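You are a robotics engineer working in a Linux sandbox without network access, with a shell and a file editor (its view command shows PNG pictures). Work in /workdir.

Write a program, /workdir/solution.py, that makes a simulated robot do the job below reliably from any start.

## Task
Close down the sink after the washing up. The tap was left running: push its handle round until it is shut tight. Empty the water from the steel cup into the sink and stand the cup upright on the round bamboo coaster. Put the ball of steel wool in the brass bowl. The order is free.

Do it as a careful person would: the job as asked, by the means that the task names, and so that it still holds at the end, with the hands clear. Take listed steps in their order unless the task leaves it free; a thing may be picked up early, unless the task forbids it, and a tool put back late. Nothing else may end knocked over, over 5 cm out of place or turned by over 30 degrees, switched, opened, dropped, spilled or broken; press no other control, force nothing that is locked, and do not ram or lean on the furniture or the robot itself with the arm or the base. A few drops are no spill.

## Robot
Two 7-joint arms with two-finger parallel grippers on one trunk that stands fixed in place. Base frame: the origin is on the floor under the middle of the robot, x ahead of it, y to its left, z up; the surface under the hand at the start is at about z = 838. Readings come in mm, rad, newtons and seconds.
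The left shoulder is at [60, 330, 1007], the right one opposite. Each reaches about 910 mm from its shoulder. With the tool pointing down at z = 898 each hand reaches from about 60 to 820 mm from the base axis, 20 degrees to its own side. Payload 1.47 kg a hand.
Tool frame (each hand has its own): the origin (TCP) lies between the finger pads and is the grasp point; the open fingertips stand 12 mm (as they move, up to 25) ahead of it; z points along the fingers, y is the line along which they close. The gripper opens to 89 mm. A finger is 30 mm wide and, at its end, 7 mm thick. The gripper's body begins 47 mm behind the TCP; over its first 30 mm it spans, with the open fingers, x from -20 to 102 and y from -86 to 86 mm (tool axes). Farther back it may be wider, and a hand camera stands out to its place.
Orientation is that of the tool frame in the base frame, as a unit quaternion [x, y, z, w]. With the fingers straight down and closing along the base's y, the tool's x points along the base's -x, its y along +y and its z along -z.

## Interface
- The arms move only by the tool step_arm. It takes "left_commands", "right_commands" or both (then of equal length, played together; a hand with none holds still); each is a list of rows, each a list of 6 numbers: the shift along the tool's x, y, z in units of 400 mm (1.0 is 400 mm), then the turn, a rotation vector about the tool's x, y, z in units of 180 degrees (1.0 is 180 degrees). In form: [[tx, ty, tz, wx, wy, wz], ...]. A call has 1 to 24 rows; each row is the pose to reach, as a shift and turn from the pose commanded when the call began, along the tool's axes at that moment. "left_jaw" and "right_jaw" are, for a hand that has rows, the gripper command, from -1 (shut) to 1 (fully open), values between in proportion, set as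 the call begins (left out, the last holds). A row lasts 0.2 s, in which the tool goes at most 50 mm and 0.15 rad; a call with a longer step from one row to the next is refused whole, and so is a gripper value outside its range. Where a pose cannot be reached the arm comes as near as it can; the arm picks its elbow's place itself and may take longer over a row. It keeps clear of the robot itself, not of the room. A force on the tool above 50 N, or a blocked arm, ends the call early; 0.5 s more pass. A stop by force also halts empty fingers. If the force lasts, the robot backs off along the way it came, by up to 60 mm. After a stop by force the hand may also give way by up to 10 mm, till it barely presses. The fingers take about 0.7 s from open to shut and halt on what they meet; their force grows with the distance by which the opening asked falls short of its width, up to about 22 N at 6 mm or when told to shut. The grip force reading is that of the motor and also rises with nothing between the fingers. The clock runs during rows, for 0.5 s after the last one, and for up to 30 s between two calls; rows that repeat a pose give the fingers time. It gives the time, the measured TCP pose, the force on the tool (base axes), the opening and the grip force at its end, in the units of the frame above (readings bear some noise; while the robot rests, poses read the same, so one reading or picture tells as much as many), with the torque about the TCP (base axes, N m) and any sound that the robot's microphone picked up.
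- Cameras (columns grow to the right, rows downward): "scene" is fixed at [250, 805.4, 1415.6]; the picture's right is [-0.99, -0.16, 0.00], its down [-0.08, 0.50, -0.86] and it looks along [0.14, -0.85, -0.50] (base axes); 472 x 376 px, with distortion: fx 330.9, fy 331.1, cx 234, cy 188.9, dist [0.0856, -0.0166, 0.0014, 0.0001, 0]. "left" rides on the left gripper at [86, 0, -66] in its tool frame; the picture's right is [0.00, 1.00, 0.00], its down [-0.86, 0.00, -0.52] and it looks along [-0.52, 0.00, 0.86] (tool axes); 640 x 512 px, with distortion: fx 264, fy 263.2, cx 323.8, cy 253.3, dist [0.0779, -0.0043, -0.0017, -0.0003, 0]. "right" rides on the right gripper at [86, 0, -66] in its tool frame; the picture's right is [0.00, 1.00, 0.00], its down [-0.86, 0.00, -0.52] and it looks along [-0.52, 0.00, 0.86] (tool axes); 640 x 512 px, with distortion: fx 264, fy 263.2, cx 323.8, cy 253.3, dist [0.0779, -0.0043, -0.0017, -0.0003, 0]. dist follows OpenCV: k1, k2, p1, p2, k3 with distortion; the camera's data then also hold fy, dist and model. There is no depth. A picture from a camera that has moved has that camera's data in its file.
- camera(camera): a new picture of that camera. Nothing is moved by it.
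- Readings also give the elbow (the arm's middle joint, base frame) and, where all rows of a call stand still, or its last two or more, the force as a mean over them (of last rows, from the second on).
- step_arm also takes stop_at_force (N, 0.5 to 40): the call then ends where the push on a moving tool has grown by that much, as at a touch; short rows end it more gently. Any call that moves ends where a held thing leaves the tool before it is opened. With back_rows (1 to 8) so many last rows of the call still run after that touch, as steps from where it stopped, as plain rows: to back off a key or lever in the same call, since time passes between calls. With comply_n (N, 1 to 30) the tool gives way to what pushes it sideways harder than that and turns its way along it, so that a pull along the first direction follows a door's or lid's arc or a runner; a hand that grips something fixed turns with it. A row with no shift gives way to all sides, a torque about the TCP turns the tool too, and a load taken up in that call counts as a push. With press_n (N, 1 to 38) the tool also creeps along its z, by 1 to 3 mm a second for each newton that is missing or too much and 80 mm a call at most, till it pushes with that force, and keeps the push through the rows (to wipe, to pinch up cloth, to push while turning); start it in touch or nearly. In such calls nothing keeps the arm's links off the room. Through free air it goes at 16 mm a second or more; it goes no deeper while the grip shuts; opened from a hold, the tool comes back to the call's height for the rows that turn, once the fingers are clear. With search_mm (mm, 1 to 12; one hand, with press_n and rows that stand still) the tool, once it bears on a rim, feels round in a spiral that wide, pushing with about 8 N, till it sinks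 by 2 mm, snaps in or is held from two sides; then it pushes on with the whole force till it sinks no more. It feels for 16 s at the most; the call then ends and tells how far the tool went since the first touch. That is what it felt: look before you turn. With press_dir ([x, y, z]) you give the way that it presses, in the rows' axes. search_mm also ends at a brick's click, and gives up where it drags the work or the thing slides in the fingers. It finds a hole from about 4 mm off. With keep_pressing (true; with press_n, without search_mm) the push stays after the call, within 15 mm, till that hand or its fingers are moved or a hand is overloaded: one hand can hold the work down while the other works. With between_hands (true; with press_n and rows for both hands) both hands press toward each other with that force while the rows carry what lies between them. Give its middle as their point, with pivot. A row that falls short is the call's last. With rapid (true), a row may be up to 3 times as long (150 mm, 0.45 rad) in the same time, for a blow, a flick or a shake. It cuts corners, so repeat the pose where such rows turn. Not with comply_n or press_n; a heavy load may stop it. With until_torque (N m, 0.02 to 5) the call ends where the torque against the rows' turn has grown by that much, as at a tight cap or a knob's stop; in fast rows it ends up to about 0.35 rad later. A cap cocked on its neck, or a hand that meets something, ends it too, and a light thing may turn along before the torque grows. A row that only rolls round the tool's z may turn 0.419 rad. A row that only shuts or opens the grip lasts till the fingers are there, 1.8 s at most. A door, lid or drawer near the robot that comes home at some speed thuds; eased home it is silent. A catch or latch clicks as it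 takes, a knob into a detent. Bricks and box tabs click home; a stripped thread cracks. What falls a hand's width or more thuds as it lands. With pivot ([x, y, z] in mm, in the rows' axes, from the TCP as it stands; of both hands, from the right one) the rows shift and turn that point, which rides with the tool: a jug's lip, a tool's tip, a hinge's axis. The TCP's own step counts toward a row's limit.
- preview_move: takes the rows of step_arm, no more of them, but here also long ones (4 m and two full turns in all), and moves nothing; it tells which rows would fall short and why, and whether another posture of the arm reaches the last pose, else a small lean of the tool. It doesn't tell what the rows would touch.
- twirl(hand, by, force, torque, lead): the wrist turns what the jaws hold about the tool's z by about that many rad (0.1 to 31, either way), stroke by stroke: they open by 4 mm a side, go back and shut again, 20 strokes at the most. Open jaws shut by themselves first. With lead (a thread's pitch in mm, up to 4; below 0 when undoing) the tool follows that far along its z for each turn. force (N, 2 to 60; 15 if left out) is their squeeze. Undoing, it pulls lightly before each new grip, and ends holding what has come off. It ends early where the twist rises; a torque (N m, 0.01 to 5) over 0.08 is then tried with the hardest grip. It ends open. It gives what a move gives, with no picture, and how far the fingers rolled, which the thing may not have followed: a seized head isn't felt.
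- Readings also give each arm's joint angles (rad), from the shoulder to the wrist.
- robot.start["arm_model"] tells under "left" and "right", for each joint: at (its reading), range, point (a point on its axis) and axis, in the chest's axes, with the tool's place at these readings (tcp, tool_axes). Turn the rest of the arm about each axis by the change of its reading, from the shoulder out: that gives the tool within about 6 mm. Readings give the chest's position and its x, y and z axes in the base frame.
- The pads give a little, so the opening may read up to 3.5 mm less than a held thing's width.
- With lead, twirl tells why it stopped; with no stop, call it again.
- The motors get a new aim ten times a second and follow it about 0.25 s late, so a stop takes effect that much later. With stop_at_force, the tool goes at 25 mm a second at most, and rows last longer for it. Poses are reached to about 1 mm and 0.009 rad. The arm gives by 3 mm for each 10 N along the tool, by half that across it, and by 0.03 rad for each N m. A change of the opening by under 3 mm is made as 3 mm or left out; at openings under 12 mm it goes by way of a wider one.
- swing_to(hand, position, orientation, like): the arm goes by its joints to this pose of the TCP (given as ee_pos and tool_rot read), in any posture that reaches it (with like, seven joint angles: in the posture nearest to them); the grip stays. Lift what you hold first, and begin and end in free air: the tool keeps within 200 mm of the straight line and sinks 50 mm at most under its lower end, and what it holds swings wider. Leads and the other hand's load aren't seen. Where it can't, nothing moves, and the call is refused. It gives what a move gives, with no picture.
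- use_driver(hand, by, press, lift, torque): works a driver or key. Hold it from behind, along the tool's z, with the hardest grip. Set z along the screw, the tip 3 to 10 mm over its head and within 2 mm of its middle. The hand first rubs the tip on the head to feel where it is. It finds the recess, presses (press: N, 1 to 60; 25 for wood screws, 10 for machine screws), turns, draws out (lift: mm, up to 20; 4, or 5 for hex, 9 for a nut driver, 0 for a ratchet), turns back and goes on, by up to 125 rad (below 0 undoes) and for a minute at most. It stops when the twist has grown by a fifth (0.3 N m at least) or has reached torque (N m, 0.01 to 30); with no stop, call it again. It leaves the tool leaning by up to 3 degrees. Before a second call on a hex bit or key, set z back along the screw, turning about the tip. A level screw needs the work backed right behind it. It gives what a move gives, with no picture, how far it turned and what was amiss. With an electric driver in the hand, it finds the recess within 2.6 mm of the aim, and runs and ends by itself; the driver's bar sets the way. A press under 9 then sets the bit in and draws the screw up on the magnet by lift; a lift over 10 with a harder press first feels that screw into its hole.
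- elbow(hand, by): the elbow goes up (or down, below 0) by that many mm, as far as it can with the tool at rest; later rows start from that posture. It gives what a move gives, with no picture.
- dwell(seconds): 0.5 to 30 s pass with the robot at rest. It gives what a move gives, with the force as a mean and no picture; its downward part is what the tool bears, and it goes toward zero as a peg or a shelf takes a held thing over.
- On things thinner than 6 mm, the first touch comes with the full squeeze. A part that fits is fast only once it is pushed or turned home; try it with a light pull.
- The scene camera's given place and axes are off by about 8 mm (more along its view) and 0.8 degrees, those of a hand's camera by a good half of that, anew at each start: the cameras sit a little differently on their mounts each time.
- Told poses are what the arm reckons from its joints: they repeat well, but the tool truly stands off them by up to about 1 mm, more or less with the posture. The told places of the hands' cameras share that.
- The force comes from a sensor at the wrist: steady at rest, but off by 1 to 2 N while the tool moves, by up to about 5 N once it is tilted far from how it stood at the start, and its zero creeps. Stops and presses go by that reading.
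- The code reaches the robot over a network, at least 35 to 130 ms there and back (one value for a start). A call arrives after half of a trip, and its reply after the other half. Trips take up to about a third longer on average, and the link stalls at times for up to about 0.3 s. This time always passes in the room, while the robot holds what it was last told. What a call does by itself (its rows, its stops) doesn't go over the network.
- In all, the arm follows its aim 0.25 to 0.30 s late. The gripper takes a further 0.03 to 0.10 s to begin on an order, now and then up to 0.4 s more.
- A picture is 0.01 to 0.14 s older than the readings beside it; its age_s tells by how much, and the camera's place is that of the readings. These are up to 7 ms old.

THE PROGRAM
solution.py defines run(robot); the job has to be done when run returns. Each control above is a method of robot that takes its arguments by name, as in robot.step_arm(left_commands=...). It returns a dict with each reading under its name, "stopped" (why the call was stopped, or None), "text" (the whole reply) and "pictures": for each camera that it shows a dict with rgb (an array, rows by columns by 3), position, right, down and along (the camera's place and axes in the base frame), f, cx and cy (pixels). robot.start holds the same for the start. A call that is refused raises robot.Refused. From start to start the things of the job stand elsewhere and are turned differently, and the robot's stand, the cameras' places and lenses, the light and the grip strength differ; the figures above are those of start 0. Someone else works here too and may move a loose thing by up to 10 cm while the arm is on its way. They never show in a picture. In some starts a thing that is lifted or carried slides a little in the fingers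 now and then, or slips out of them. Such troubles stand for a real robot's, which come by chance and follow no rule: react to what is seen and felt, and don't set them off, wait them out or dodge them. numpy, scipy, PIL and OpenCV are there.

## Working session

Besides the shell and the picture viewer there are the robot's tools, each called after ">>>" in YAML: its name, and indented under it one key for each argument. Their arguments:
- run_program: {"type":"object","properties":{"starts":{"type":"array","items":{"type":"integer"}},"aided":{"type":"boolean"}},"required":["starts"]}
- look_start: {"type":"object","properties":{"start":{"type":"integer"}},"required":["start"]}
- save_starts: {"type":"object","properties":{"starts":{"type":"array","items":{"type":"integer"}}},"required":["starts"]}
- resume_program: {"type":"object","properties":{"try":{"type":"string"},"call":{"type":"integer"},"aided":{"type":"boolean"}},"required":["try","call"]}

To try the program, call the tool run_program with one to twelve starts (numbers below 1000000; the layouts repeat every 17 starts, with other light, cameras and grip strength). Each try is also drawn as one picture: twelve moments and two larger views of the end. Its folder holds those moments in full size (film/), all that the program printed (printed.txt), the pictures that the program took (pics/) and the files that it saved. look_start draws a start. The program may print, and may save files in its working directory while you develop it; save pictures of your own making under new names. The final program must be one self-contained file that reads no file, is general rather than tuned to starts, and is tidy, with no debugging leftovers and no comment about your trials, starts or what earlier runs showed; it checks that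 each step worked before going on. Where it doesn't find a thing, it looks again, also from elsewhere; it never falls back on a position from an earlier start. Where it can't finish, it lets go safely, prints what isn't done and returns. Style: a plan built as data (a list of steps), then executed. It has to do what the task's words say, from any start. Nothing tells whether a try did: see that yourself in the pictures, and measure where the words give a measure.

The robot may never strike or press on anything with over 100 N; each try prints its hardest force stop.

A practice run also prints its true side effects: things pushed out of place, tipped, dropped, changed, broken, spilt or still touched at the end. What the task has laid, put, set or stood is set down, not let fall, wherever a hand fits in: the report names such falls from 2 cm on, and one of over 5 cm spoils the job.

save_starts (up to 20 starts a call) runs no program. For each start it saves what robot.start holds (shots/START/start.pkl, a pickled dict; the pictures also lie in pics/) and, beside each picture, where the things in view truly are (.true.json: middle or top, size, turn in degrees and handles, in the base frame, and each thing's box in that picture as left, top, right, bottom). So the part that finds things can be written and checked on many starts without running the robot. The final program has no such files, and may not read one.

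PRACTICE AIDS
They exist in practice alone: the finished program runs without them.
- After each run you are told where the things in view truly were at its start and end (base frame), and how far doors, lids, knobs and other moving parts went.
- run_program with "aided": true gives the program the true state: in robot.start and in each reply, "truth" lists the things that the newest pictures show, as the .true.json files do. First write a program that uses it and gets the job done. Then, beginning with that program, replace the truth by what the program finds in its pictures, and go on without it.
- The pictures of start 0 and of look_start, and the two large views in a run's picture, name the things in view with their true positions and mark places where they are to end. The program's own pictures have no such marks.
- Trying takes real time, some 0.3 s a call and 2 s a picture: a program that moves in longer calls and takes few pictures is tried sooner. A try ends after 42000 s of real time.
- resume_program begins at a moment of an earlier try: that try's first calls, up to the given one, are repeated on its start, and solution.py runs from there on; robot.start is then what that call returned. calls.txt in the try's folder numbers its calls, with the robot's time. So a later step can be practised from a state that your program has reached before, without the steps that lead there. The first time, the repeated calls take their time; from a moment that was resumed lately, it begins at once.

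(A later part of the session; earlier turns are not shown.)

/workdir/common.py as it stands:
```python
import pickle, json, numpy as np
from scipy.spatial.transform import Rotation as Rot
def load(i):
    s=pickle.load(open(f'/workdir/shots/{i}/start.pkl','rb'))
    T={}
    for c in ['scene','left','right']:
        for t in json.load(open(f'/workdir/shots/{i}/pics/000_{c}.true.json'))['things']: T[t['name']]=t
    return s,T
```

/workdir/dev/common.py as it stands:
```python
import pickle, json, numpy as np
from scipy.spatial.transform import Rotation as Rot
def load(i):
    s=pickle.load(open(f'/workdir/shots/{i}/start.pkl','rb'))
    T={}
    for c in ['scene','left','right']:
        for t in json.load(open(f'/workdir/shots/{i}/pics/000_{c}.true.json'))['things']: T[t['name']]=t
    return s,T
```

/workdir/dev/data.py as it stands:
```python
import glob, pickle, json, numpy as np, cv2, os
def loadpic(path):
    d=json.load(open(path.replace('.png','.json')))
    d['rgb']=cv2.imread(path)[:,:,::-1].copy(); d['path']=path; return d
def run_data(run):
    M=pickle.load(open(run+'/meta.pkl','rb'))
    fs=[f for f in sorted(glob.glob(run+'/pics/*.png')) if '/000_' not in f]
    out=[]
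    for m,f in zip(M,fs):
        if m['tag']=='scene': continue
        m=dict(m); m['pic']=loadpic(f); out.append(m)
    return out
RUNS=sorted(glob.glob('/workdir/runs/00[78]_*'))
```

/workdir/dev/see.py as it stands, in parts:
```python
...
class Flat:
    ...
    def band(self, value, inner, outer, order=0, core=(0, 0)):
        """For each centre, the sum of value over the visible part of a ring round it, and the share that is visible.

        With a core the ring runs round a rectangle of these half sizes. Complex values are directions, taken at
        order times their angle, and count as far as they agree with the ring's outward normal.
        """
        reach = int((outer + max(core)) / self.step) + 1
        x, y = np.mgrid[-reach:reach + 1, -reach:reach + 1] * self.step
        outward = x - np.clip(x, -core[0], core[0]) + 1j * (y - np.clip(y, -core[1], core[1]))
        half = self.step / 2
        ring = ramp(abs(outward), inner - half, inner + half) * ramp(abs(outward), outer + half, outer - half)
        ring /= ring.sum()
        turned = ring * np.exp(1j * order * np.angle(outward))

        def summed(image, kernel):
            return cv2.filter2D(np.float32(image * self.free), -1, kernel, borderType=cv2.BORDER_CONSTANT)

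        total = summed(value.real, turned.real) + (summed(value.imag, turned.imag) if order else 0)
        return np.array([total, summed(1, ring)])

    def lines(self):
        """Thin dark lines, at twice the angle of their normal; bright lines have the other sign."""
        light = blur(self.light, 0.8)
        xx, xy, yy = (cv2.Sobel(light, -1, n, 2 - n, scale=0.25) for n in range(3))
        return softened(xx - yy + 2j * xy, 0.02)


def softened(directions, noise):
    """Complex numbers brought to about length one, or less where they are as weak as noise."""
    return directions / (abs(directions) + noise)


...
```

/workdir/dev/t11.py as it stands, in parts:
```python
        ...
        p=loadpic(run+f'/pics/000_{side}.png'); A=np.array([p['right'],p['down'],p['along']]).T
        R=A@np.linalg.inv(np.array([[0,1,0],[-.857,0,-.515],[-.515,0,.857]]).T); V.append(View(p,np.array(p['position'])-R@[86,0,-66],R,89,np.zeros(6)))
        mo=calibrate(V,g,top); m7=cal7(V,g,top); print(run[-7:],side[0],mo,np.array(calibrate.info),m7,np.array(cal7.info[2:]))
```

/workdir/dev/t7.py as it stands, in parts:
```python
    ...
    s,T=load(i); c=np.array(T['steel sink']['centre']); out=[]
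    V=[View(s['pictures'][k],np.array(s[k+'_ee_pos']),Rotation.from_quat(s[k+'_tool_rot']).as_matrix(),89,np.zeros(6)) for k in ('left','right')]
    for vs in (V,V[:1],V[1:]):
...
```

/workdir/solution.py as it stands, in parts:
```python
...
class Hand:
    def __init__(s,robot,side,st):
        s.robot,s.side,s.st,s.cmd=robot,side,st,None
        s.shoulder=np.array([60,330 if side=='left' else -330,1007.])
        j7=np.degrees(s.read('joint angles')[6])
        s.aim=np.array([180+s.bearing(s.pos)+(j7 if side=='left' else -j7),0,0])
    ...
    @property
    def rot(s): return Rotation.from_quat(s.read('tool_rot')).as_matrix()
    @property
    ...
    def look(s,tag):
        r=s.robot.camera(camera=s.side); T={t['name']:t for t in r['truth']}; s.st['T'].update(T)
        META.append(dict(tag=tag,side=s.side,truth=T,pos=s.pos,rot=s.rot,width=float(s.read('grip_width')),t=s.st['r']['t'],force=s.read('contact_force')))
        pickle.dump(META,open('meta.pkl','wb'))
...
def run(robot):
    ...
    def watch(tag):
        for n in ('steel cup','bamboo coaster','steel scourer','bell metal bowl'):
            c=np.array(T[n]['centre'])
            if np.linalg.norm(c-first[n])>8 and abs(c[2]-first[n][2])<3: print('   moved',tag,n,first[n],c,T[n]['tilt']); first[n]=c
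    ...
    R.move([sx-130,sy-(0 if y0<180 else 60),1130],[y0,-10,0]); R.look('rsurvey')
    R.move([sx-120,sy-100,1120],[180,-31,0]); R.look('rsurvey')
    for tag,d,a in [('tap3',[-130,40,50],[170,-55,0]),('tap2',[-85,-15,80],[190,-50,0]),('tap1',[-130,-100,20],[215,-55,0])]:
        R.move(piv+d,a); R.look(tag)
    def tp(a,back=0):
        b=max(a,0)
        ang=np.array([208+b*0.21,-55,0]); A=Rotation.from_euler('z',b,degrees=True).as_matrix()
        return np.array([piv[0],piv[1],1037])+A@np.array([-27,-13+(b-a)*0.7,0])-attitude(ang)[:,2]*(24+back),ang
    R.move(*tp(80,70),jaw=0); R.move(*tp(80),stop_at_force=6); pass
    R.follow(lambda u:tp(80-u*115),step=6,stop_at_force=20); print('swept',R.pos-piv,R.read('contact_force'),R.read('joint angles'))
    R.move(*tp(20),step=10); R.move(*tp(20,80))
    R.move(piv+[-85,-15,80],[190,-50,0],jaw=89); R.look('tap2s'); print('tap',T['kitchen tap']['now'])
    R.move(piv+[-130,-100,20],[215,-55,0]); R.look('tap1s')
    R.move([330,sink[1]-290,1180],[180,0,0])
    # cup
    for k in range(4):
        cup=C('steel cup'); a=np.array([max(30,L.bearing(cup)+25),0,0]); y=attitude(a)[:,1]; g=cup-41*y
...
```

```bash
cd /workdir && cat > dev/main.py <<'E'
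"""Close down the sink: shut the tap, empty the cup and stand it on the coaster, put the steel wool in the bowl.

The right hand works the tap, the left hand the loose things. Everything is found with the hands' cameras.
Lengths are in mm, angles in degrees, forces in newtons.
"""
from collections import namedtuple

import cv2
import numpy as np
from scipy.optimize import least_squares
from scipy.spatial.transform import Rotation

X, Y, Z = np.eye(3)
COUNTER = 838.0
OPEN = 89.0

# The sink unit, measured from the middle of the basin.
SINK = np.array([176.0, 246.0])
COUNTER_FRONT, WALL, COUNTER_RIGHT, COUNTER_LEFT = -265.0, 238.0, -490.0, 860.0
TAP = np.array([190.0, 0.0, 1040.0])
POURING_SPOT = np.array([-50.0, 90.0])


class Trouble(Exception):
    """Something did not go as it should."""


# ---------------------------------------------------------------- pictures

def blur(image, sigma):
    return cv2.GaussianBlur(image, (0, 0), sigma)


def ramp(value, low, high):
    return np.clip((value - low) / (high - low), 0, 1)


def softened(directions, noise):
    """Complex numbers brought to about length one, or less where they are as weak as noise."""
    return directions / (abs(directions) + noise)


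def slopes(image):
    dx, dy = np.gradient(image)
    return softened(dx + 1j * dy, 0.02)


def level_grid(low, high, z, step):
    x, y = np.meshgrid(np.arange(low[0], high[0], step), np.arange(low[1], high[1], step), indexing="ij")
    return np.stack([x, y, np.full_like(x, z)], -1)


def circle(centre, radius):
    angle = np.linspace(0, 2 * np.pi, 16, endpoint=False)[:, None]
    return centre + radius * (np.cos(angle) * X + np.sin(angle) * Y)


def apart(a, b):
    return np.linalg.norm(np.subtract(a[:2], b[:2]))


class View:
    """A hand camera's picture, with its pose and the part that the gripper leaves free."""

    def __init__(self, picture, tcp, tool, opening, mount):
        self.rgb = np.asarray(picture["rgb"], np.float32)
        self.focal = np.array([picture["f"], picture.get("fy", picture["f"])])
        self.centre = np.array([picture["cx"], picture["cy"]])
        self.dist = picture.get("dist", [0] * 5)
        self.told_eye = np.array(picture["position"], float)
        self.told_axes = np.array([picture[axis] for axis in ("right", "down", "along")], float).T
        self.eye, self.axes = self.pose(mount)
        self.free = np.ones(self.rgb.shape[:2], np.uint8)
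        self.free[-45:] = 0
        half, tip = opening / 2, min(24, 24 - (opening - 55) / 3)
        finger = (18, [(half - 3, tip + 3), (half + 10, tip + 3), (half - 3, -60), (half + 40, -50)])
        knuckle = (22, [(half + 3, tip - 48), (half + 40, tip - 48), (0, -66), (95, -50)])
        for width, profile in (finger, knuckle):
            for side in (-1, 1):
                self.hide(tcp + np.array([(x, side * y, z) for x in (-width, width) for y, z in profile]) @ tool.T)

    def pose(self, mount):
        """The camera's place and axes if it sits off by mount (a shift and a rotation vector in its own axes)."""
        turn = Rotation.from_rotvec(np.radians(mount[3:])).as_matrix()
        return self.told_eye + self.told_axes @ mount[:3], self.told_axes @ turn

    def pixels(self, points):
        local = (points - self.eye) @ self.axes
        x, y = (np.clip(local[..., i] / np.maximum(local[..., 2], 1), -2.5, 2.5) for i in (0, 1))
        k1, k2, p1, p2, k3 = self.dist
        r2 = np.minimum(x * x + y * y, 3)
        gain = 1 + r2 * (k1 + r2 * (k2 + r2 * k3))
        u = x * gain + 2 * p1 * x * y + p2 * (r2 + 2 * x * x)
        v = y * gain + 2 * p2 * x * y + p1 * (r2 + 2 * y * y)
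        return np.stack([u, v], -1) * self.focal + self.centre

    def hide(self, points):
        """Leaves out what lies behind the convex body with these corners."""
        cv2.fillConvexPoly(self.free, cv2.convexHull(self.pixels(points).astype(np.int32)), 0)

    def edge_fit(self, points, directions):
        """How well the picture's edges run along the directions at the points: a mean from -1 to 1 for each row."""
        dv, du = np.gradient(blur(np.log(self.rgb.mean(-1) + 8), 1))
        edges = softened((du + 1j * dv) ** 2, 0.001) * self.free
        uv = self.pixels(points)
        way = (self.pixels(points + directions) - uv) @ [1, 1j]
        u, v = np.moveaxis(np.clip(np.round(uv).astype(int), 0, np.array(edges.shape[::-1]) - 1), -1, 0)
        return -(edges[v, u] * np.exp(-2j * np.angle(way))).real.mean(-1)


class Flat:
    """A view laid out on a level grid, as brightness and as tints relative to a given one."""

    def __init__(self, view, grid, tint=(0, 0)):
        uv = view.pixels(grid).astype(np.float32)
        rgb = cv2.remap(view.rgb, uv, None, cv2.INTER_LINEAR, borderMode=cv2.BORDER_REPLICATE)
        red, green, blue = np.moveaxis(np.log(rgb + 8), -1, 0)
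        self.step = grid[1, 0, 0] - grid[0, 0, 0]
        self.free = cv2.remap(view.free, uv, None, cv2.INTER_NEAREST) > 0
        self.light = (red + green + blue) / 3
        self.warm = blur(red - blue, 1) - np.float32(tint[0])
        self.green = blur(green - (red + blue) / 2, 1) - np.float32(tint[1])

    def band(self, value, inner, outer, order=0, core=(0, 0)):
        """For each centre, the sum of value over the visible part of a ring round it, and the share that is visible.

        With a core the ring runs round a rectangle of these half sizes. With an order the values are directions
        at that multiple of their angle, and count as far as they agree with the ring's outward normal.
        """
        reach, half = int((outer + max(core)) / self.step) + 1, self.step / 2
        x, y = np.mgrid[-reach:reach + 1, -reach:reach + 1] * self.step
        outward = x - np.clip(x, -core[0], core[0]) + 1j * (y - np.clip(y, -core[1], core[1]))
        ring = ramp(abs(outward), inner - half, inner + half) * ramp(abs(outward), outer + half, outer - half)
        ring /= ring.sum()
        turned = ring * np.exp(1j * order * np.angle(outward))

        def summed(image, kernel):
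            return cv2.filter2D(np.float32(image * self.free), -1, np.float32(kernel), borderType=cv2.BORDER_CONSTANT)

        total = summed(value.real, turned.real) + (summed(value.imag, turned.imag) if order else 0)
        return np.array([total, summed(1, ring)])

    def lines(self):
        """Thin dark lines, at twice the angle of their normal; bright lines have the other sign."""
        light = blur(self.light, 0.8)
        xx, xy, yy = (cv2.Sobel(light, -1, n, 2 - n, scale=0.25) for n in range(3))
        return softened(xx - yy + 2j * xy, 0.02)

    def grain(self):
        """The fine pattern, freed of shading."""
        grain = blur(self.light, 1) - blur(self.light, 6)
        return grain / (np.sqrt(blur(grain ** 2, 10)) + 0.01)


def vertex(three):
    """Where, from the middle one of three evenly spaced values, their parabola peaks."""
    return 0.5 * (three[0] - three[2]) / min(three[0] - 2 * three[1] + three[2], -1e-9)


def matching_spots(first, second, grid, usable):
    """Pairs of grid points at which two flats show the same patch of grain."""
    a, b = first.grain(), second.grain()
    shared = cv2.erode(np.uint8(first.free & second.free & usable), np.ones((21, 21), np.uint8))
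    shared[:27] = shared[-27:] = shared[:, :27] = shared[:, -27:] = 0
    spots = cv2.goodFeaturesToTrack(a, 200, 0.05, 10, mask=shared, blockSize=9)
    pairs = []
    for j, i in [] if spots is None else spots[:, 0].astype(int):
        fit = cv2.matchTemplate(b[i - 26:i + 27, j - 26:j + 27], a[i - 12:i + 13, j - 12:j + 13], cv2.TM_CCOEFF_NORMED)
        r, c = np.unravel_index(fit.argmax(), fit.shape)
        if fit[r, c] > 0.75 and 0 < r < 28 and 0 < c < 28:
            shift = np.array([r - 14 + vertex(fit[r - 1:r + 2, c]), c - 14 + vertex(fit[r, c - 1:c + 2]), 0])
            pairs.append((grid[i, j], grid[i, j] + first.step * shift))
    return np.reshape(pairs, (-1, 2, 3))


def calibrate(views, grid, usable):
    """Finds how the camera sits on its mount, so that the counter's grain agrees in all views, and corrects them."""
    flats = [Flat(view, grid) for view in views]
    sightings = []
    for i in range(len(views)):
        for j in range(i):
            pairs = matching_spots(flats[i], flats[j], grid, usable)
            sightings.append([(view, (pairs[:, k] - view.eye) @ view.axes) for k, view in enumerate((views[i], views[j]))])

    def on_counter(view, rays, mount):
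        eye, axes = view.pose(mount)
        rays = rays @ axes.T
        return eye[:2] + rays[:, :2] * (COUNTER - eye[2]) / rays[:, 2:]

    def misfit(mount):
        gaps = [(on_counter(*a, mount) - on_counter(*b, mount)).ravel() for a, b in sightings]
        return np.concatenate(gaps + [mount / [3, 3, 4, 0.3, 0.3, 0.3]])

    found = np.zeros(6)
    for scale in (3, 0.7):
        found = least_squares(misfit, found, loss="cauchy", f_scale=scale).x
    for view in views:
        view.eye, view.axes = view.pose(found)
    return found


# ---------------------------------------------------------------- what the things look like

def sink_signs(flat):
    """A dark rectangle with round corners."""
    usual = np.percentile(flat.light[flat.free], 70) if flat.free.any() else 0
    dark, core = ramp(flat.light, usual - 0.3, usual - 0.9), SINK - 50
    return [(0.6, flat.band(slopes(blur(flat.light, 1)), 49, 51, 1, core)),
            (0.4, flat.band(dark, 5, 45, 0, core)), (-0.4, flat.band(dark, 55, 75, 0, core))]


def cup_signs(flat):
    """A thin bright rim round a grey inside."""
    return [(1.0, flat.band(-flat.lines(), 42.5, 44, 2)), (-0.5, flat.band(ramp(flat.warm, 0.1, 0.4), 0, 38))]


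def coaster_signs(flat):
    """A tan disc with a dark groove."""
    tan = ramp(flat.warm, 0.1, 0.35)
    return [(0.8, flat.band(flat.lines(), 33.5, 35, 2)), (0.4, flat.band(tan, 0, 39)), (-0.4, flat.band(tan, 44, 52))]


def bowl_signs(flat):
    """A round golden edge, whatever lies within it."""
    gold = ramp(flat.warm, 0.3, 0.6) * ramp(flat.green, 0.05, 0.13)
    return [(0.5, flat.band(-slopes(flat.warm), 47.5, 49.5, 1)),
            (0.5, flat.band(gold, 40, 47)), (-0.5, flat.band(gold, 50, 57))]


def wool_signs(flat):
    """A patch of fine grey wires."""
    rough = blur(abs(blur(flat.light, 0.6) - blur(flat.light, 2)), 1.5)
    wires = ramp(rough, 0.03, 0.07) * ramp(flat.warm, 0.1, 0)
    return [(1.0, flat.band(wires, 8, 32)), (-0.7, flat.band(wires, 39, 48))]


def best_match(views, signs, grid, tint=(0, 0), allowed=True):
    """The score and place of the grid point that shows the signs best; less than half a sight counts for less."""
    score = 0
    for sign in zip(*[signs(Flat(view, grid, tint)) for view in views]):
        total, seen = sum(sums for _, sums in sign)
        score = score + sign[0][0] * total / np.maximum(seen, 0.5)
    best = np.unravel_index(np.where(allowed, score, -1).argmax(), score.shape)
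    return score[best], grid[best]


def tap_outline(eye):
    """Points and directions on the outlines of the tap's stem, spout, cap and flange, from the top of the stem."""
    parts = []
    for start, axis, radius in (((0, 0, -50), Z, 12), ((-60, 0, -55), X, 9.5)):
        middle = start + np.linspace(0, 35, 10)[:, None] * axis
        side = np.cross(axis, middle - eye)
        side *= radius / np.linalg.norm(side, axis=-1, keepdims=True)
        parts += [(middle + sign * side, np.tile(axis, (10, 1))) for sign in (-1, 1)]
    angle = np.linspace(-0.3, 3.4, 16)[:, None]
    for centre, up, radius in (((0, 0, 0), X, 12.5), ((42, 0, -55), Z, 26)):
        parts.append((centre + radius * (np.cos(angle) * Y + np.sin(angle) * up), np.cos(angle) * up - np.sin(angle) * Y))
    return [np.vstack(column) for column in zip(*parts)]


def find_tap(views, top):
    """The top of the tap's stem, sought near a guess, and the handle's angle from shut; None if either is not seen."""
    for reach, step in ((27, 3), (3, 0.5)):
        tops = top + np.mgrid[(slice(-reach, reach + step, step),) * 3].reshape(3, -1).T
        outlines = [tap_outline(view.eye - top) for view in views]
        body = np.mean([view.edge_fit(tops[:, None] + points, ways) for view, (points, ways) in zip(views, outlines)], 0)
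        top = tops[body.argmax()]
    angles = np.arange(-10, 100.0)
    turns = Rotation.from_rotvec(np.radians(angles)[:, None] * Z).as_matrix()
    edges = np.array([(-r, y, z) for r in range(16, 46, 2) for y in (-4.5, 4.5) for z in (0.5, -9)])
    handle = np.mean([view.edge_fit(top + np.swapaxes(turns @ edges.T, 1, 2), turns[:, None, :, 0]) for view in views], 0)
    return (top, angles[handle.argmax()]) if min(body.max(), handle.max()) > 0.42 else None


# A thing is sought at its levels (heights of what its signs describe) and needs the score `sure` there.
Thing = namedtuple("Thing", "name signs levels sure radius top")
CUP = Thing("steel cup", cup_signs, (COUNTER + 105, COUNTER + 111), 0.48, 44, COUNTER + 111)
COASTER = Thing("bamboo coaster", coaster_signs, (COUNTER + 6,), 0.6, 41, COUNTER + 6)
BOWL = Thing("brass bowl", bowl_signs, (COUNTER + 46,), 0.6, 49, COUNTER + 46)
WOOL = Thing("steel wool", wool_signs, (COUNTER + 24,), 0.58, 35, COUNTER + 35)
THINGS = (CUP, COASTER, BOWL, WOOL)
CUP_HEIGHT = 105.0


def cup_body(rim, axis):
    """Corners of a convex body round the cup, from the middle of its rim and the way to its foot."""
    return np.vstack([circle(rim, 46), circle(rim + CUP_HEIGHT * axis, 37)])


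# ---------------------------------------------------------------- the arms

FINGERS_DOWN = np.diag([-1.0, 1.0, -1.0])


def attitude(angles):
    """The tool's axes for a yaw (0: camera toward the robot), a lean about its y and a tilt about its x."""
    yaw, lean, tilt = angles
    return Rotation.from_euler("ZYX", [yaw, -lean, -tilt], degrees=True).as_matrix() @ FINGERS_DOWN


def gripper_points(opening):
    """Points on the outside of the fingers, the camera and the wrist, in the tool's frame."""
    fingers = [(x, side * (opening / 2 + y), z) for x in (-15, 15) for side in (-1, 1)
               for y, z in ((7, 22), (17, 0), (27, -24), (41, -47))]
    camera = [(x, y, z) for x, z in ((-20, -47), (40, -47), (70, -47), (102, -47), (115, -70)) for y in (-42, 0, 42)]
    return np.vstack([fingers, camera] + [circle(z * Z, radius) for z, radius in ((-80, 55), (-160, 60), (-247, 70))])


class Hand:
    """One arm: its newest readings, its moves and its camera."""

    def __init__(self, robot, side):
        self.robot, self.side, self.readings = robot, side, robot.start
        self.shoulder = np.array([60, 330 if side == "left" else -330, 1007.0])
        self.mount = np.zeros(6)
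        self.goal = self.pos
        roll = np.degrees(self.read("joint angles")[6])
        self.aim = np.array([180 + self.bearing(self.pos) + (roll if side == "left" else -roll), 0, 0])

    def read(self, name):
        return np.array(self.readings[f"{self.side}_{name}"], float)

    @property
    def pos(self):
        return self.read("ee_pos")

    @property
    def rot(self):
        return Rotation.from_quat(self.read("tool_rot")).as_matrix()

    @property
    def angles(self):
        """Yaw, lean and tilt; the yaw counts on through full turns, as the last joint does."""
        angles = Rotation.from_matrix(self.rot @ FINGERS_DOWN).as_euler("ZYX", degrees=True) * [1, -1, -1]
        return self.aim + (angles - self.aim + 180) % 360 - 180

    @property
    def width(self):
        return float(self.read("grip_width"))

    def bearing(self, point):
        return np.degrees(np.arctan2(point[1] - self.shoulder[1], point[0] - self.shoulder[0]))

    def reaches(self, tcp, angles):
        along = attitude(angles)[:, 2]
        arm = tcp - 247 * along - self.shoulder
        return np.hypot(arm @ along, np.linalg.norm(np.cross(arm, along)) - 76) < 625

    def send(self, rows, opening=None, **options):
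        if opening is not None:
            options[f"{self.side}_jaw"] = 2 * opening / OPEN - 1
        options[f"{self.side}_commands"] = np.array(rows, float).tolist()
        self.readings = self.robot.step_arm(**options)
        return self.readings["stopped"]

    def follow(self, path, step=45, turn=0.13, opening=None, touch=None):
        """Goes along path(0..1) -> (tcp, angles). With touch, stops at that force and tells whether it did."""
        shares = np.linspace(0, 1, 41)
        poses = [(tcp, attitude(angles)) for tcp, angles in map(path, shares)]
        lengths = [max(np.linalg.norm(q - p) / step, Rotation.from_matrix(a.T @ b).magnitude() / turn, 1e-6)
                   for (p, a), (q, b) in zip(poses, poses[1:])]
        rows_up_to = np.cumsum([0] + lengths)
        calls = int(np.ceil(rows_up_to[-1] / 20))
        count = int(np.ceil(rows_up_to[-1] / calls)) + 2
        pace = np.minimum(3, np.minimum(np.arange(1, count + 1), np.arange(count, 0, -1)))
        guard = {} if touch is None else {"stop_at_force": touch}
        for call in range(calls):
            reached = (call + np.cumsum(pace) / pace.sum()) * rows_up_to[-1] / calls
            way = [path(share) for share in np.interp(reached, rows_up_to, shares)]
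            origin, axes = self.pos if np.linalg.norm(self.goal - self.pos) < 3 else self.goal, self.rot
            rows = [[*(tcp - origin) @ axes / 400, *Rotation.from_matrix(axes.T @ attitude(angles)).as_rotvec() / np.pi]
                    for tcp, angles in way]
            stopped = self.send(rows, opening, **guard)
            self.goal, self.aim = way[-1]
            if stopped:
                self.goal = self.pos
                if touch is None:
                    raise Trouble(f"the {self.side} hand was stopped: {stopped}")
                return True
        if touch is None and np.linalg.norm(self.goal - self.pos) > 15:
            raise Trouble(f"the {self.side} hand fell short of its goal")
        return False

    def move(self, tcp, angles=None, **options):
        start, turned = self.pos, self.angles
        tcp, angles = np.array(tcp, float), np.array(self.aim if angles is None else angles, float)
        return self.follow(lambda u: (start + u * (tcp - start), turned + u * (angles - turned)), **options)

    def to_height(self, z, **options):
        return self.move([*self.goal[:2], z], **options)

    def touch_down(self, expected, lowest, force):
        """Sinks until what is held rests on something; a touch well above the expected height is felt for again."""
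        while self.to_height(lowest, step=3, touch=force):
            if self.pos[2] < expected + 6 or force > 4:
                return True
            force += 1.5
        return False

    def grip(self, opening):
        self.send(np.zeros((4, 6)), opening)

    def weigh(self):
        self.readings = self.robot.dwell(seconds=0.8)
        return -self.read("contact_force")[2]

    def view(self, reply):
        return View(reply["pictures"][self.side], self.pos, self.rot, self.width, self.mount)

    def look(self):
        return self.view(self.robot.camera(camera=self.side))


# ---------------------------------------------------------------- the job

# Places for the left hand to look over the counter: TCP from the sink's middle, yaw from the arm's bearing, lean.
LOOKOUTS = [((-110, 520, 1120), 55, -18), ((-110, 330, 1110), 150, -15), ((-140, 440, 1110), 32, -8),
            ((-130, 620, 1110), 100, -10), ((-60, 450, 1130), 200, -25), ((-160, 300, 1130), 45, -8)]

# Places for the right hand to look at the tap: TCP from the top of the stem, yaw, lean.
TAP_LOOKOUTS = [((-85, -15, 65), 190, -50), ((-130, -100, 5), 215, -55), ((-130, 40, 35), 170, -55),
                ((-150, -40, 70), 195, -45), ((-110, -60, 45), 205, -55)]

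# How the left hand comes at a thing: the tool's `point` goes to its middle at its level plus `rise`. Before that
# the hand looks from the height `hover`, drawn `back` so that what it holds does not hide the thing.
Stance = namedtuple("Stance", "thing point rise hover back opening leans")
LEANS = (0, -10, 10, -20, 20, -30, 30)
AT_CUP = Stance(CUP, np.array([0, 41, -19.0]), 0, 1030, 0, 36, (0,))
AT_COASTER = Stance(COASTER, AT_CUP.point, CUP_HEIGHT, 1000, 70, 30, (0,))
AT_WOOL = Stance(WOOL, np.array([0, 0, 14.0]), 0, 1000, 0, OPEN, LEANS)
AT_BOWL = Stance(BOWL, AT_WOOL.point, -10, 1000, 40, 60, LEANS)

# Something to keep clear of: a rectangle, widened by a radius, between two heights.
Block = namedtuple("Block", "low high radius bottom top")


class Job:
    """What is known of the kitchen, and the actions and checks that the plan is made of."""

    def __init__(self, robot):
        self.left, self.right = Hand(robot, "left"), Hand(robot, "right")
        self.first_views = {hand: hand.view(robot.start) for hand in (self.left, self.right)}
        self.sink = self.tint = self.tap = self.handle = None
        self.crockery, self.places = [], {}
        self.held = self.load = self.taken_at = self.rim = None
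        self.tap_force, self.tap_is_tight, self.cup_is_empty = 20, False, False

    # Finding things

    def counter(self, z, step, right_end=COUNTER_RIGHT):
        """A level grid over the counter, and which of its points lie over free worktop."""
        grid = level_grid(self.sink[:2] + [COUNTER_FRONT - 60, right_end - 60],
                          self.sink[:2] + [WALL + 60, COUNTER_LEFT + 60], z, step)
        x, y, _ = np.moveaxis(grid - self.sink, -1, 0)
        free = (COUNTER_FRONT < x) & (x < WALL) & (right_end < y) & (y < COUNTER_LEFT)
        free &= (abs(x) > SINK[0] - 10) | (abs(y) > SINK[1] - 10)
        for block in self.crockery:
            free &= ~((block.low < grid[..., :2]) & (grid[..., :2] < block.high)).all(-1)
        return grid, free

    def find_sink(self):
        grid = level_grid((0, -900), (1100, 700), COUNTER + 2, 5)
        views, start = list(self.first_views.values()), self.left.pos
        for shift in ((60, -100, 0), (100, 100, 0), None):
            score, place = max((best_match([view], sink_signs, grid) for view in views), key=lambda match: match[0])
            if score > 0.62:
                self.sink = place * [1, 1, 0]
                return
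            if shift:
                self.left.move(start + shift)
                views = [self.left.look()]
        raise Trouble("the sink was not found")

    def find_crockery(self, views):
        """Takes note of the blue soap box and washing-up tub, which stand against the wall."""
        grid = level_grid(self.sink[:2] + [COUNTER_FRONT, SINK[1]], self.sink[:2] + [WALL, COUNTER_LEFT], COUNTER + 78, 4)
        flats = [Flat(view, grid, self.tint) for view in views]
        seen = sum(flat.free.astype(int) for flat in flats)
        blue = sum((flat.free & (flat.warm < -0.5)).astype(int) for flat in flats) > 0.6 * seen
        patches = cv2.connectedComponentsWithStats(cv2.dilate(np.uint8(blue), np.ones((3, 3), np.uint8)))[2][1:]
        self.crockery = [Block(grid[i, j, :2], np.array([self.sink[0] + WALL, grid[i, j + across - 1, 1]]), 0, 0, COUNTER + 114)
                         for j, i, across, _, area in patches if area > 100]

    def look(self):
        """A picture from the left hand, less what it holds."""
        view = self.left.look()
        if self.held:
            view.hide(self.left.pos + self.load @ self.left.rot.T)
        return view

    def look_from(self, lookout):
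        offset, yaw, lean = lookout
        tcp = self.sink + offset
        self.travel(tcp, [self.left.bearing(tcp) + yaw, 0 if self.held else lean, 0])
        return self.look()

    def find(self, thing, views):
        """Where the views show the thing, or None."""
        matches = []
        for level in thing.levels:
            grid, free = self.counter(level, 1.5, SINK[1] - 100)
            matches.append(best_match(views, thing.signs, grid, self.tint, free))
        score, place = max(matches, key=lambda match: match[0])
        return place if score > thing.sure else None

    def take_stock(self, views):
        """Notes the places of the things that the views show, and tells which these are."""
        found = {thing: self.find(thing, views) for thing in THINGS if thing is not self.held}
        found = {thing: place for thing, place in found.items() if place is not None}
        self.places.update(found)
        return found

    def search(self, thing):
        """Looks for the thing from here, then from one lookout after another."""
        for lookout in [None] + LOOKOUTS:
            place = self.find(thing, [self.look_from(lookout) if lookout else self.look()])
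            if place is not None:
                return place
        raise Trouble(f"the {thing.name} was not found")

    def survey(self):
        views = [self.look_from(lookout) for lookout in LOOKOUTS[:3]]
        grid, free = self.counter(COUNTER, 1.5)
        self.left.mount = calibrate(views + [self.first_views[self.left]], grid, free)
        flats = [Flat(view, grid) for view in views]
        free &= (grid[..., 0] < self.sink[0]) & (grid[..., 1] > self.sink[1])
        self.tint = np.median(np.hstack([np.array([flat.warm, flat.green])[:, flat.free & free] for flat in flats]), 1)
        grid = level_grid(self.sink[:2] - SINK - 80, self.sink[:2] + SINK + 80, COUNTER + 2, 2)
        near = np.linalg.norm(grid[..., :2] - self.sink[:2], axis=-1) < 30
        self.sink = best_match(views, sink_signs, grid, allowed=near)[1] * [1, 1, 0]
        self.find_crockery(views)
        self.take_stock(views)

    def is_surveyed(self):
        return self.tint is not None

    # Getting about with the left hand

    def clearance(self, points, tcp, angles, but=None):
        """The least distance of the tool's points from the wall, the window, the tap and what is on the counter."""
        x, y, _ = self.sink
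        blocks = self.crockery + [
            Block((x + WALL, -2000), (2000, 2000), 0, 0, 2000),
            Block((x + WALL - 45, -2000), (2000, 2000), 0, COUNTER + 245, 2000),
            Block((x + TAP[0] - 105, y - 15), (2000, y + 15), 0, TAP[2] - 90, TAP[2])]
        blocks += [Block(place[:2], place[:2], thing.radius, 0, thing.top)
                   for thing, place in self.places.items() if thing is not but]
        points = tcp + points @ attitude(angles).T
        least = np.inf
        for low, high, radius, bottom, top in blocks:
            beyond = np.maximum(low - points[:, :2], points[:, :2] - high)
            aside = np.linalg.norm(np.maximum(beyond, 0), axis=1) + np.minimum(beyond.max(1), 0) - radius
            above = np.maximum(bottom - points[:, 2], points[:, 2] - top)
            least = min(least, np.where((aside > 0) & (above > 0), np.hypot(aside, above), np.maximum(aside, above)).min())
        return least

    def travel(self, tcp, angles):
        """Goes to tcp, or above it: as high as the hand and its load need to pass over what is in between."""
        hand, goal = self.left, np.array(tcp, float)
        points = np.vstack([gripper_points(hand.width)] + ([self.load] if self.held else []))
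        way = np.linspace([*hand.pos[:2], *hand.angles], [*goal[:2], *angles], 20)
        heights = np.arange(goal[2], max(goal[2], 1070) + 1, 10)
        room = [min(30, *(self.clearance(points, [*pose[:2], z], pose[2:]) for pose in way)) for z in heights]
        goal[2] = heights[np.argmax(room)]
        pace = {"step": 28, "turn": 0.1} if self.held else {}
        if hand.pos[2] < min(goal[2], 1070) - 5:
            hand.to_height(min(goal[2], 1070), **pace)
        hand.move(goal, angles, **pace)

    def tcp_for(self, stance, angles):
        return self.places[stance.thing] + stance.rise * Z - attitude(angles) @ stance.point

    def hover_for(self, stance, angles):
        return np.append((self.tcp_for(stance, angles) - stance.back * attitude(angles)[:, 0])[:2], stance.hover)

    def angles_for(self, stance):
        """The yaw and lean within reach that leave the most room round the gripper, for the least turning."""
        hand, points = self.left, gripper_points(stance.opening)
        choices = []
        for lean in stance.leans:
            for yaw in hand.bearing(self.places[stance.thing]) + np.arange(25, 336, 10):
                angles = np.array([yaw, lean, 0])
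                tcp, hover = self.tcp_for(stance, angles), self.hover_for(stance, angles)
                if all(hand.reaches(pose, angles) for pose in (tcp, tcp + 140 * Z, hover + 20 * Z)):
                    room = min(25, *(self.clearance(points, pose, angles, stance.thing) for pose in (tcp, hover)))
                    choices.append((room - 0.3 * abs(lean) - 0.02 * abs(yaw - hand.angles[0]), angles))
        if not choices:
            raise Trouble(f"the {stance.thing.name} is out of reach")
        return max(choices, key=lambda choice: choice[0])[1]

    def line_up(self, stance):
        """Hovers by the thing until it is seen where it was thought to be; gives the pose in which to meet it."""
        thing = stance.thing
        for _ in range(6):
            if thing not in self.places:
                self.places[thing] = self.search(thing)
            expected, angles = self.places[thing], self.angles_for(stance)
            self.travel(self.hover_for(stance, angles), angles)
            if thing not in self.take_stock([self.look()]):
                del self.places[thing]
            elif apart(self.places[thing], expected) < 20 and abs(self.angles_for(stance) - angles).max() < 35:
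                return self.tcp_for(stance, angles), angles
        raise Trouble(f"the {thing.name} was not where it had been seen")

    def close_in(self, stance, gap, tolerance):
        """Comes to a gap above the pose for the thing, and makes sure with a last look that it is still there."""
        hand = self.left
        for _ in range(4):
            tcp, angles = self.line_up(stance)
            self.travel([*tcp[:2], hand.pos[2]], angles)
            hand.move(tcp + gap * Z, angles, step=25, opening=None if self.held else stance.opening)
            place = self.find(stance.thing._replace(levels=(self.places[stance.thing][2],)), [self.look()])
            if place is not None and apart(place, self.places[stance.thing]) < tolerance:
                return tcp, angles
            hand.to_height(stance.hover)
        raise Trouble(f"the {stance.thing.name} did not stay in its place")

    def take(self, stance, gap, tolerance, load):
        hand = self.left
        tcp, angles = self.close_in(stance, gap, tolerance)
        if hand.move(tcp, angles, step=5, touch=4) and hand.pos[2] > tcp[2] + 4:
            raise Trouble(f"the hand met something on its way down to the {stance.thing.name}")
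        hand.grip(0)
        self.held, self.load, self.taken_at = stance.thing, load, (tcp, angles)
        del self.places[stance.thing]
        self.check_grip()
        hand.to_height(stance.hover - 20, step=15)
        self.check_grip()

    def is_holding(self):
        low, high = (1.5, 15) if self.held is CUP else (15, 72)
        return self.held is not None and low < self.left.width < high

    def check_grip(self):
        if not self.is_holding():
            raise Trouble(f"the {self.held.name} is not in the grip")

    def release(self, openings):
        """Opens in stages, rising to the height given with each, and ends with the hand clear above."""
        for z, opening in openings:
            if z > self.left.pos[2] + 1:
                self.left.to_height(z, step=10)
            self.left.grip(opening)
        self.held = None
        self.left.to_height(self.left.pos[2] + 60, step=20)
        self.left.to_height(1030, opening=OPEN)

    # The tap

    def look_at_tap(self, lookout):
        offset, yaw, lean = lookout
        self.right.move(self.tap + offset, [yaw, lean, 0], opening=OPEN)
        return self.right.look()

    def read_tap(self, views):
        """Notes the tap's place and its handle's angle, with further views if these do not show them."""
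        while not (found := find_tap(views, self.tap)):
            if len(views) == len(TAP_LOOKOUTS):
                raise Trouble("the tap's handle was not found")
            views = views + [self.look_at_tap(TAP_LOOKOUTS[len(views)])]
        self.tap, self.handle = found

    def go_to_tap(self):
        if self.handle is not None:
            return
        hand, self.tap = self.right, self.sink + TAP
        over_sink = []
        for offset, angles in (((-130, -50, 1130), (110 if hand.angles[0] < 180 else 250, -10, 0)),
                               ((-120, -100, 1120), (180, -31, 0))):
            hand.move(self.sink + offset, angles)
            over_sink.append(hand.look())
        views = [self.look_at_tap(lookout) for lookout in TAP_LOOKOUTS[2::-1]]
        hand.mount = calibrate(views + over_sink + [self.first_views[hand]], *self.counter(COUNTER, 1.5))
        self.read_tap(views)

    def pushing_pose(self, angle, back=0):
        """The shut fingers against the handle at this angle; below zero they press on in a straight line."""
        turned = max(angle, 0)
        angles = np.array([208 + 0.21 * turned, -55, 0])
        tip = self.tap + Rotation.from_euler("z", turned, degrees=True).apply([-27, -13 + 0.7 * (turned - angle), -3])
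        return tip - (24 + back) * attitude(angles)[:, 2], angles

    def push_handle(self):
        """One unbroken stroke up to the stop, since a tap that is nearly shut sprays."""
        hand, start = self.right, self.handle + 22
        hand.move(*self.pushing_pose(start, 70), opening=0)
        if hand.move(*self.pushing_pose(start), step=6, touch=6):
            self.handle = None
            raise Trouble("the fingers met something on their way to the handle")
        self.tap_is_tight = hand.follow(lambda u: self.pushing_pose(start - u * (start + 35)), step=6, touch=self.tap_force)
        self.tap_force = min(self.tap_force + 10, 38)
        clear = hand.pos - 10 * Y
        hand.move(clear, hand.angles, step=10)
        hand.move(clear - 80 * hand.rot[:, 2])
        self.read_tap([self.look_at_tap(lookout) for lookout in TAP_LOOKOUTS[:2]])

    def tap_is_shut(self):
        return self.tap_is_tight and self.handle is not None and self.handle < 5

    def park_right(self):
        if self.right.angles[1] < -40:
            self.right.move(self.right.pos - 30 * self.right.rot[:, 2], self.right.angles)
        self.right.move([330, self.sink[1] - 290, 1180], [180, 0, 0], opening=OPEN)

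    # The cup

    def take_cup(self):
        self.rim = AT_CUP.point
        self.take(AT_CUP, 52, 6, cup_body(self.rim, Z))

    def see_cup_in_hand(self):
        """Measures where the cup hangs, as it may have slid in the fingers."""
        self.check_grip()
        hand, view = self.left, self.left.look()
        x, y, z = hand.pos + hand.rot @ AT_CUP.point
        score, rim = max((best_match([view], cup_signs, level_grid((x - 62, y - 62), (x + 62, y + 62), level, 1.2), self.tint)
                          for level in np.arange(z - 38, z + 8, 1.5)), key=lambda match: match[0])
        if score > 0.4:
            self.rim = (rim - hand.pos) @ hand.rot
            self.load = cup_body(self.rim, Z)

    def pouring_pose(self, tilt):
        """The cup tilted with its lip over the basin, as low as its foot and the wrist allow."""
        angles, lip = np.array([30, 0, tilt]), self.rim + CUP.radius * Y
        cos, sin = np.cos(np.radians(tilt)), np.sin(np.radians(tilt))
        foot_clear = COUNTER + 72 + CUP_HEIGHT * cos - 42 * min(1, tilt / 45)
        wrist_clear = COUNTER + 127 - (247 + lip[2]) * cos - 8 * sin
        spot = self.sink[:2] + POURING_SPOT
        tcp = np.append(spot, max(foot_clear, wrist_clear)) - attitude(angles) @ lip
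        inward = np.append(self.left.shoulder[:2] - spot, 0) / apart(self.left.shoulder, spot)
        for _ in range(60):
            if not self.left.reaches(tcp, angles):
                tcp += inward
        return tcp, angles

    def empty_cup(self):
        """Pours until the cup has become lighter, or else twice."""
        if self.cup_is_empty:
            return
        hand = self.left
        self.see_cup_in_hand()
        self.travel(*self.pouring_pose(0))
        self.see_cup_in_hand()
        hand.move(*self.pouring_pose(0), step=20)
        full = hand.weigh()
        for _ in range(2):
            try:
                hand.follow(lambda u: self.pouring_pose(50 * u), step=20, turn=0.06)
                hand.follow(lambda u: self.pouring_pose(50 + 55 * u), step=15, turn=0.045)
                hand.robot.dwell(seconds=2)
            finally:
                tilt = max(hand.angles[2], 0)
                hand.move(*self.pouring_pose(tilt), step=15)
                hand.follow(lambda u: self.pouring_pose(tilt * (1 - u)), step=35)
            self.check_grip()
            if hand.weigh() < full - 0.25:
                break
        self.cup_is_empty = True

    def set_cup_on_coaster(self):
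        hand = self.left
        self.see_cup_in_hand()
        _, angles = self.line_up(AT_COASTER._replace(point=self.rim))
        self.see_cup_in_hand()
        tcp = self.tcp_for(AT_COASTER._replace(point=self.rim), angles)
        self.travel([*tcp[:2], hand.pos[2]], angles)
        hand.move(tcp + 30 * Z, angles, step=20)
        if not hand.touch_down(tcp[2], tcp[2] - 15, 2) or hand.pos[2] > tcp[2] + 22:
            raise Trouble("the cup did not come to rest on the coaster")
        self.release([(0, 30)])

    def cup_is_on_coaster(self, views=None):
        """The emptied cup stands upright where the coaster was, and no coaster shows anywhere else."""
        if not self.cup_is_empty or COASTER not in self.places:
            return False
        views = views or [self.look()]
        cup = self.find(CUP, views)
        self.places[CUP] = self.search(CUP) if cup is None else cup
        for view in views:
            view.hide(cup_body(self.places[CUP], -Z))
        coaster = self.find(COASTER, views)
        if coaster is not None:
            self.places[COASTER] = coaster
        return apart(self.places[CUP], self.places[COASTER]) < 10

    # The steel wool

    def take_wool(self):
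        self.take(AT_WOOL, 50, 12, np.vstack([circle(z * Z, radius) for z, radius in ((0, 30), (20, 38), (45, 30))]))

    def set_wool_in_bowl(self):
        """Lowers it to the bottom, then opens no wider than the bowl has room for."""
        hand = self.left
        tcp, _ = self.close_in(AT_BOWL, 52, 8)
        self.check_grip()
        hand.touch_down(tcp[2] + 6, tcp[2] - 10, 1.5)
        if hand.pos[2] > tcp[2] + 30:
            raise Trouble("the steel wool did not go down into the bowl")
        self.release([(tcp[2] + 10, 58), (tcp[2] + 24, 75)])

    def wool_is_in_bowl(self, views=None):
        views = views or [self.look()]
        places = {}
        for thing in (BOWL, WOOL._replace(levels=(COUNTER + 34,))):
            place = self.find(thing, views)
            places[thing.name] = self.search(thing) if place is None else place
        self.places[BOWL] = places[BOWL.name]
        return apart(*places.values()) < 24

    # Ending

    def let_go(self):
        """Sets down what the left hand still holds where it was taken from, and draws the hand clear."""
        hand = self.left
        if self.is_holding():
            tcp, angles = self.taken_at
            if hand.pos[2] < 1000:
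                hand.to_height(1000, step=15)
            self.travel([*tcp[:2], 1000], angles)
            hand.touch_down(tcp[2], tcp[2] - 12, 2)
            self.release([(0, 30 if self.held is CUP else OPEN)])
        else:
            self.held = None
            hand.grip(min(OPEN, hand.width + 25))
            hand.to_height(max(hand.pos[2], 1030), step=20)
            hand.grip(OPEN)

    def review(self):
        """Fresh views of the whole counter, which leave the left hand high above it."""
        return [self.look_from(lookout) for lookout in LOOKOUTS[:3]]


# A step's actions run in order and its check says whether they worked; `tidy` frees the hand whatever came of them.
Step = namedtuple("Step", "name actions check tidy vital reviewed")

PLAN = [
    Step("look over the sink and the counter", [Job.find_sink, Job.survey], Job.is_surveyed, [], True, False),
    Step("shut the tap", [Job.go_to_tap, Job.push_handle], Job.tap_is_shut, [Job.park_right], False, False),
    Step("empty the cup and stand it on the coaster", [Job.take_cup, Job.empty_cup, Job.set_cup_on_coaster],
         Job.cup_is_on_coaster, [], False, True),
    Step("put the steel wool in the bowl", [Job.take_wool, Job.set_wool_in_bowl], Job.wool_is_in_bowl, [], False, True),
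]
TRIES = 4


def run(robot):
    job = Job(robot)

    def attempt(action, *arguments):
        """What the action gives, or False after trouble."""
        try:
            result = action(job, *arguments)
            return True if result is None else result
        except (Trouble, robot.Refused) as trouble:
            print(f"Trouble: {trouble}.")
            return False

    def carry_out(step):
        for _ in range(TRIES):
            if all(attempt(action) for action in step.actions) and attempt(step.check):
                done = True
                break
            attempt(Job.let_go)
        else:
            done = False
        for action in step.tidy:
            attempt(action)
        return done

    done = {}
    for step in PLAN:
        done[step.name] = carry_out(step)
        if step.vital and not done[step.name]:
            break
    else:
        for last in (False, False, True):
            views = attempt(Job.review) or None
            undone = [step for step in PLAN if step.reviewed and done[step.name] and not attempt(step.check, views)]
            for step in undone:
                done[step.name] = not last and carry_out(step)
            if not undone:
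                break
    left_over = [step.name for step in PLAN if not done.get(step.name)]
    print("Not done: " + "; ".join(left_over) + "." if left_over else "All done.")
E
cat > dev/hook.py <<'E'


# ---- development logging
import pickle as _pk, time as _tm
np.set_printoptions(precision=1, suppress=True, linewidth=200)
_META=[]; _LOG=open('log.txt','w',buffering=1)
def _log(*a): print(*a,file=_LOG)
def _wrap(cls,name,after):
    f=getattr(cls,name)
    def g(self,*a,**k):
        r=f(self,*a,**k); after(self,r,*a,**k); return r
    setattr(cls,name,g)
def _sent(h,r,rows,opening=None,**k):
    _log(f"{h.readings['t']:.1f}",h.side[0],len(rows),h.pos,h.angles,'w',h.width,'F',h.read('contact_force'),'' if opening is None else f'jaw {opening}',k.get('stop_at_force',''),(r or '')[:40],
         [l for l in h.readings['text'].split('\n') if not l.startswith(('t:','left_','right_','chest','left joints','right joints')) and 'as much as was asked' not in l] or '')
_wrap(Hand,'send',_sent)
def _viewed(h,r,reply):
    _META.append(dict(side=h.side,pos=h.pos,rot=h.rot,width=h.width,mount=h.mount,t=h.readings['t'],tag='')); _pk.dump(_META,open('meta.pkl','wb')); _log('   picture',len(_META)-1)
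    if reply.get('truth'): _log('     truth',{t['name'].split()[-1]:(t['centre'],t.get('tilt')) for t in reply['truth'] if t['name'].split()[-1] in('cup','coaster','bowl','scourer')})
_wrap(Hand,'view',_viewed)
_wrap(Hand,'weigh',lambda h,r:_log('   weigh',round(r,2)))
_wrap(Job,'see_cup_in_hand',lambda j,r:_log('   rim',j.rim,_last[0]))
_wrap(Job,'read_tap',lambda j,r,v:_log('   tap',j.tap,j.handle,'mount',j.right.mount))
_wrap(Job,'find_crockery',lambda j,r,v:_log('   sink',j.sink,'tint',j.tint*10,'mount',j.left.mount,[(b.low-j.sink[:2],b.high-j.sink[:2]) for b in j.crockery]))
_wrap(Job,'angles_for',lambda j,r,s:_log('   angles',s.thing.name,r,'room',round(j.clearance(gripper_points(s.opening),j.tcp_for(s,r),r,s.thing))))
_last=[0]; _all=[]; _bm=best_match
def best_match(*a,**k):
    r=_bm(*a,**k); _all.append(r); _last[0]=round(float(max(x[0] for x in _all[-31:] if abs(x[1][2]-r[1][2])<50)),2); return r
def _found(j,r,thing,views):
    s,p=max(_all[-len(thing.levels):],key=lambda m:m[0]); _log('     find',thing.name,len(views),f'{s:.2f}',p,'' if r is not None else 'NO'); _all.clear()
_wrap(Job,'find',_found)
E
cat > dev/build.sh <<'E'
cd /workdir; cat dev/main.py dev/hook.py > solution.py; python3 -c "import ast;ast.parse(open('solution.py').read())"
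E
sh dev/build.sh; wc dev/main.py
cat > dev/t13.py <<'E'
import sys; sys.path.insert(0,'/workdir/dev')
from data import *; from main import *
from common import load
import time
np.set_printoptions(precision=1,suppress=True,linewidth=170)
for run in RUNS:
    D=run_data(run); n=int(run.split('start')[1]); s,T=load(n%17)
    class R: start=s
    j=Job(R); t=time.time(); j.find_sink()
    V=[View(m['pic'],m['pos'],m['rot'],m['width'],np.zeros(6)) for m in D[:3]]
    it=iter(V); j.look_from=lambda l:next(it); j.first_views[j.left]=View(D[0]['pic'],D[0]['pos'],D[0]['rot'],89,np.zeros(6))
    j.survey(); tr=dict(zip(THINGS,('steel cup','bamboo coaster','bell metal bowl','steel scourer')))
    print(n,j.sink[:2]-T['steel sink']['centre'][:2],[(b.low-j.sink[:2],b.high[1]-j.sink[1]) for b in j.crockery],[j.places[k][:2]-T[v]['centre'][:2] for k,v in tr.items()],j.places[CUP][2],round(time.time()-t,1))
E
python3 dev/t13.py | sed 's/array//g; s/np.float64//g'
```

```text
  884  5219 42083 dev/main.py
12 [-1. -3.] [(([-21., 522.]), (806.0)), (([111., 286.]), (434.0))] [([-2.5,  0. ]), ([-1. , -0.5]), ([ 0. , -1.5]), ([-3.5, -1.5])] 943.0 1.6
7 [1. 0.] [(([-25., 514.]), (782.0)), (([111., 286.]), (434.0))] [([-1.,  1.]), ([ 1.5, -1.5]), ([-2. , -2.5]), ([-1.,  0.])] 943.0 1.5
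9 [-1. -2.] [(([-21., 522.]), (802.0)), (([115., 290.]), (434.0))] [([0.5, 0.5]), ([0., 1.]), ([2.5, 0. ]), ([0., 1.])] 943.0 1.5
18 [1. 0.] [(([-25., 518.]), (794.0)), (([111., 290.]), (434.0))] [([0., 0.]), ([0., 1.]), ([1.5, 1. ]), ([-2.,  1.])] 943.0 1.5
19 [ 1. -1.] [(([-25., 518.]), (802.0)), (([111., 290.]), (434.0))] [([0., 0.]), ([0.5, 0. ]), ([-0.5,  1.5]), ([-0.5,  1. ])] 943.0 1.6
20 [2. 1.] [(([-29., 518.]), (794.0)), (([111., 286.]), (434.0))] [([-0.5, -0.5]), ([-0.5,  0.5]), ([-3.5, -0.5]), ([-1. ,  1.5])] 943.0 1.5
21 [ 3. -2.] [(([-25., 518.]), (758.0)), (([111., 290.]), (434.0))] [([0.5, 0. ]), ([ 1.5, -2. ]), ([ 1. , -5.5]), ([-2. , -1.5])] 943.0 1.6
22 [-1. -3.] [(([-21., 522.]), (806.0)), (([115., 286.]), (434.0))] [([-1., -1.]), ([ 0.5, -1. ]), ([ 3. , -1.5]), ([ 1. , -4.5])] 943.0 1.5
23 [1. 0.] [(([-25., 518.]), (786.0)), (([111., 286.]), (434.0))] [([-1.,  0.]), ([ 1., -1.]), ([-1.5,  1. ]), ([-0.5,  0.5])] 943.0 1.5
25 [1. 0.] [(([-25., 518.]), (806.0)), (([111., 286.]), (434.0))] [([-1.5,  0. ]), ([-0.5, -1.5]), ([ 0.5, -0.5]), ([-1.5,  1. ])] 943.0 1.5
27 [2. 0.] [(([-25., 518.]), (794.0)), (([111., 290.]), (434.0))] [([0.5, 0. ]), ([ 0.5, -1.5]), ([1., 2.]), ([-2. ,  1.5])] 943.0 1.5
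```

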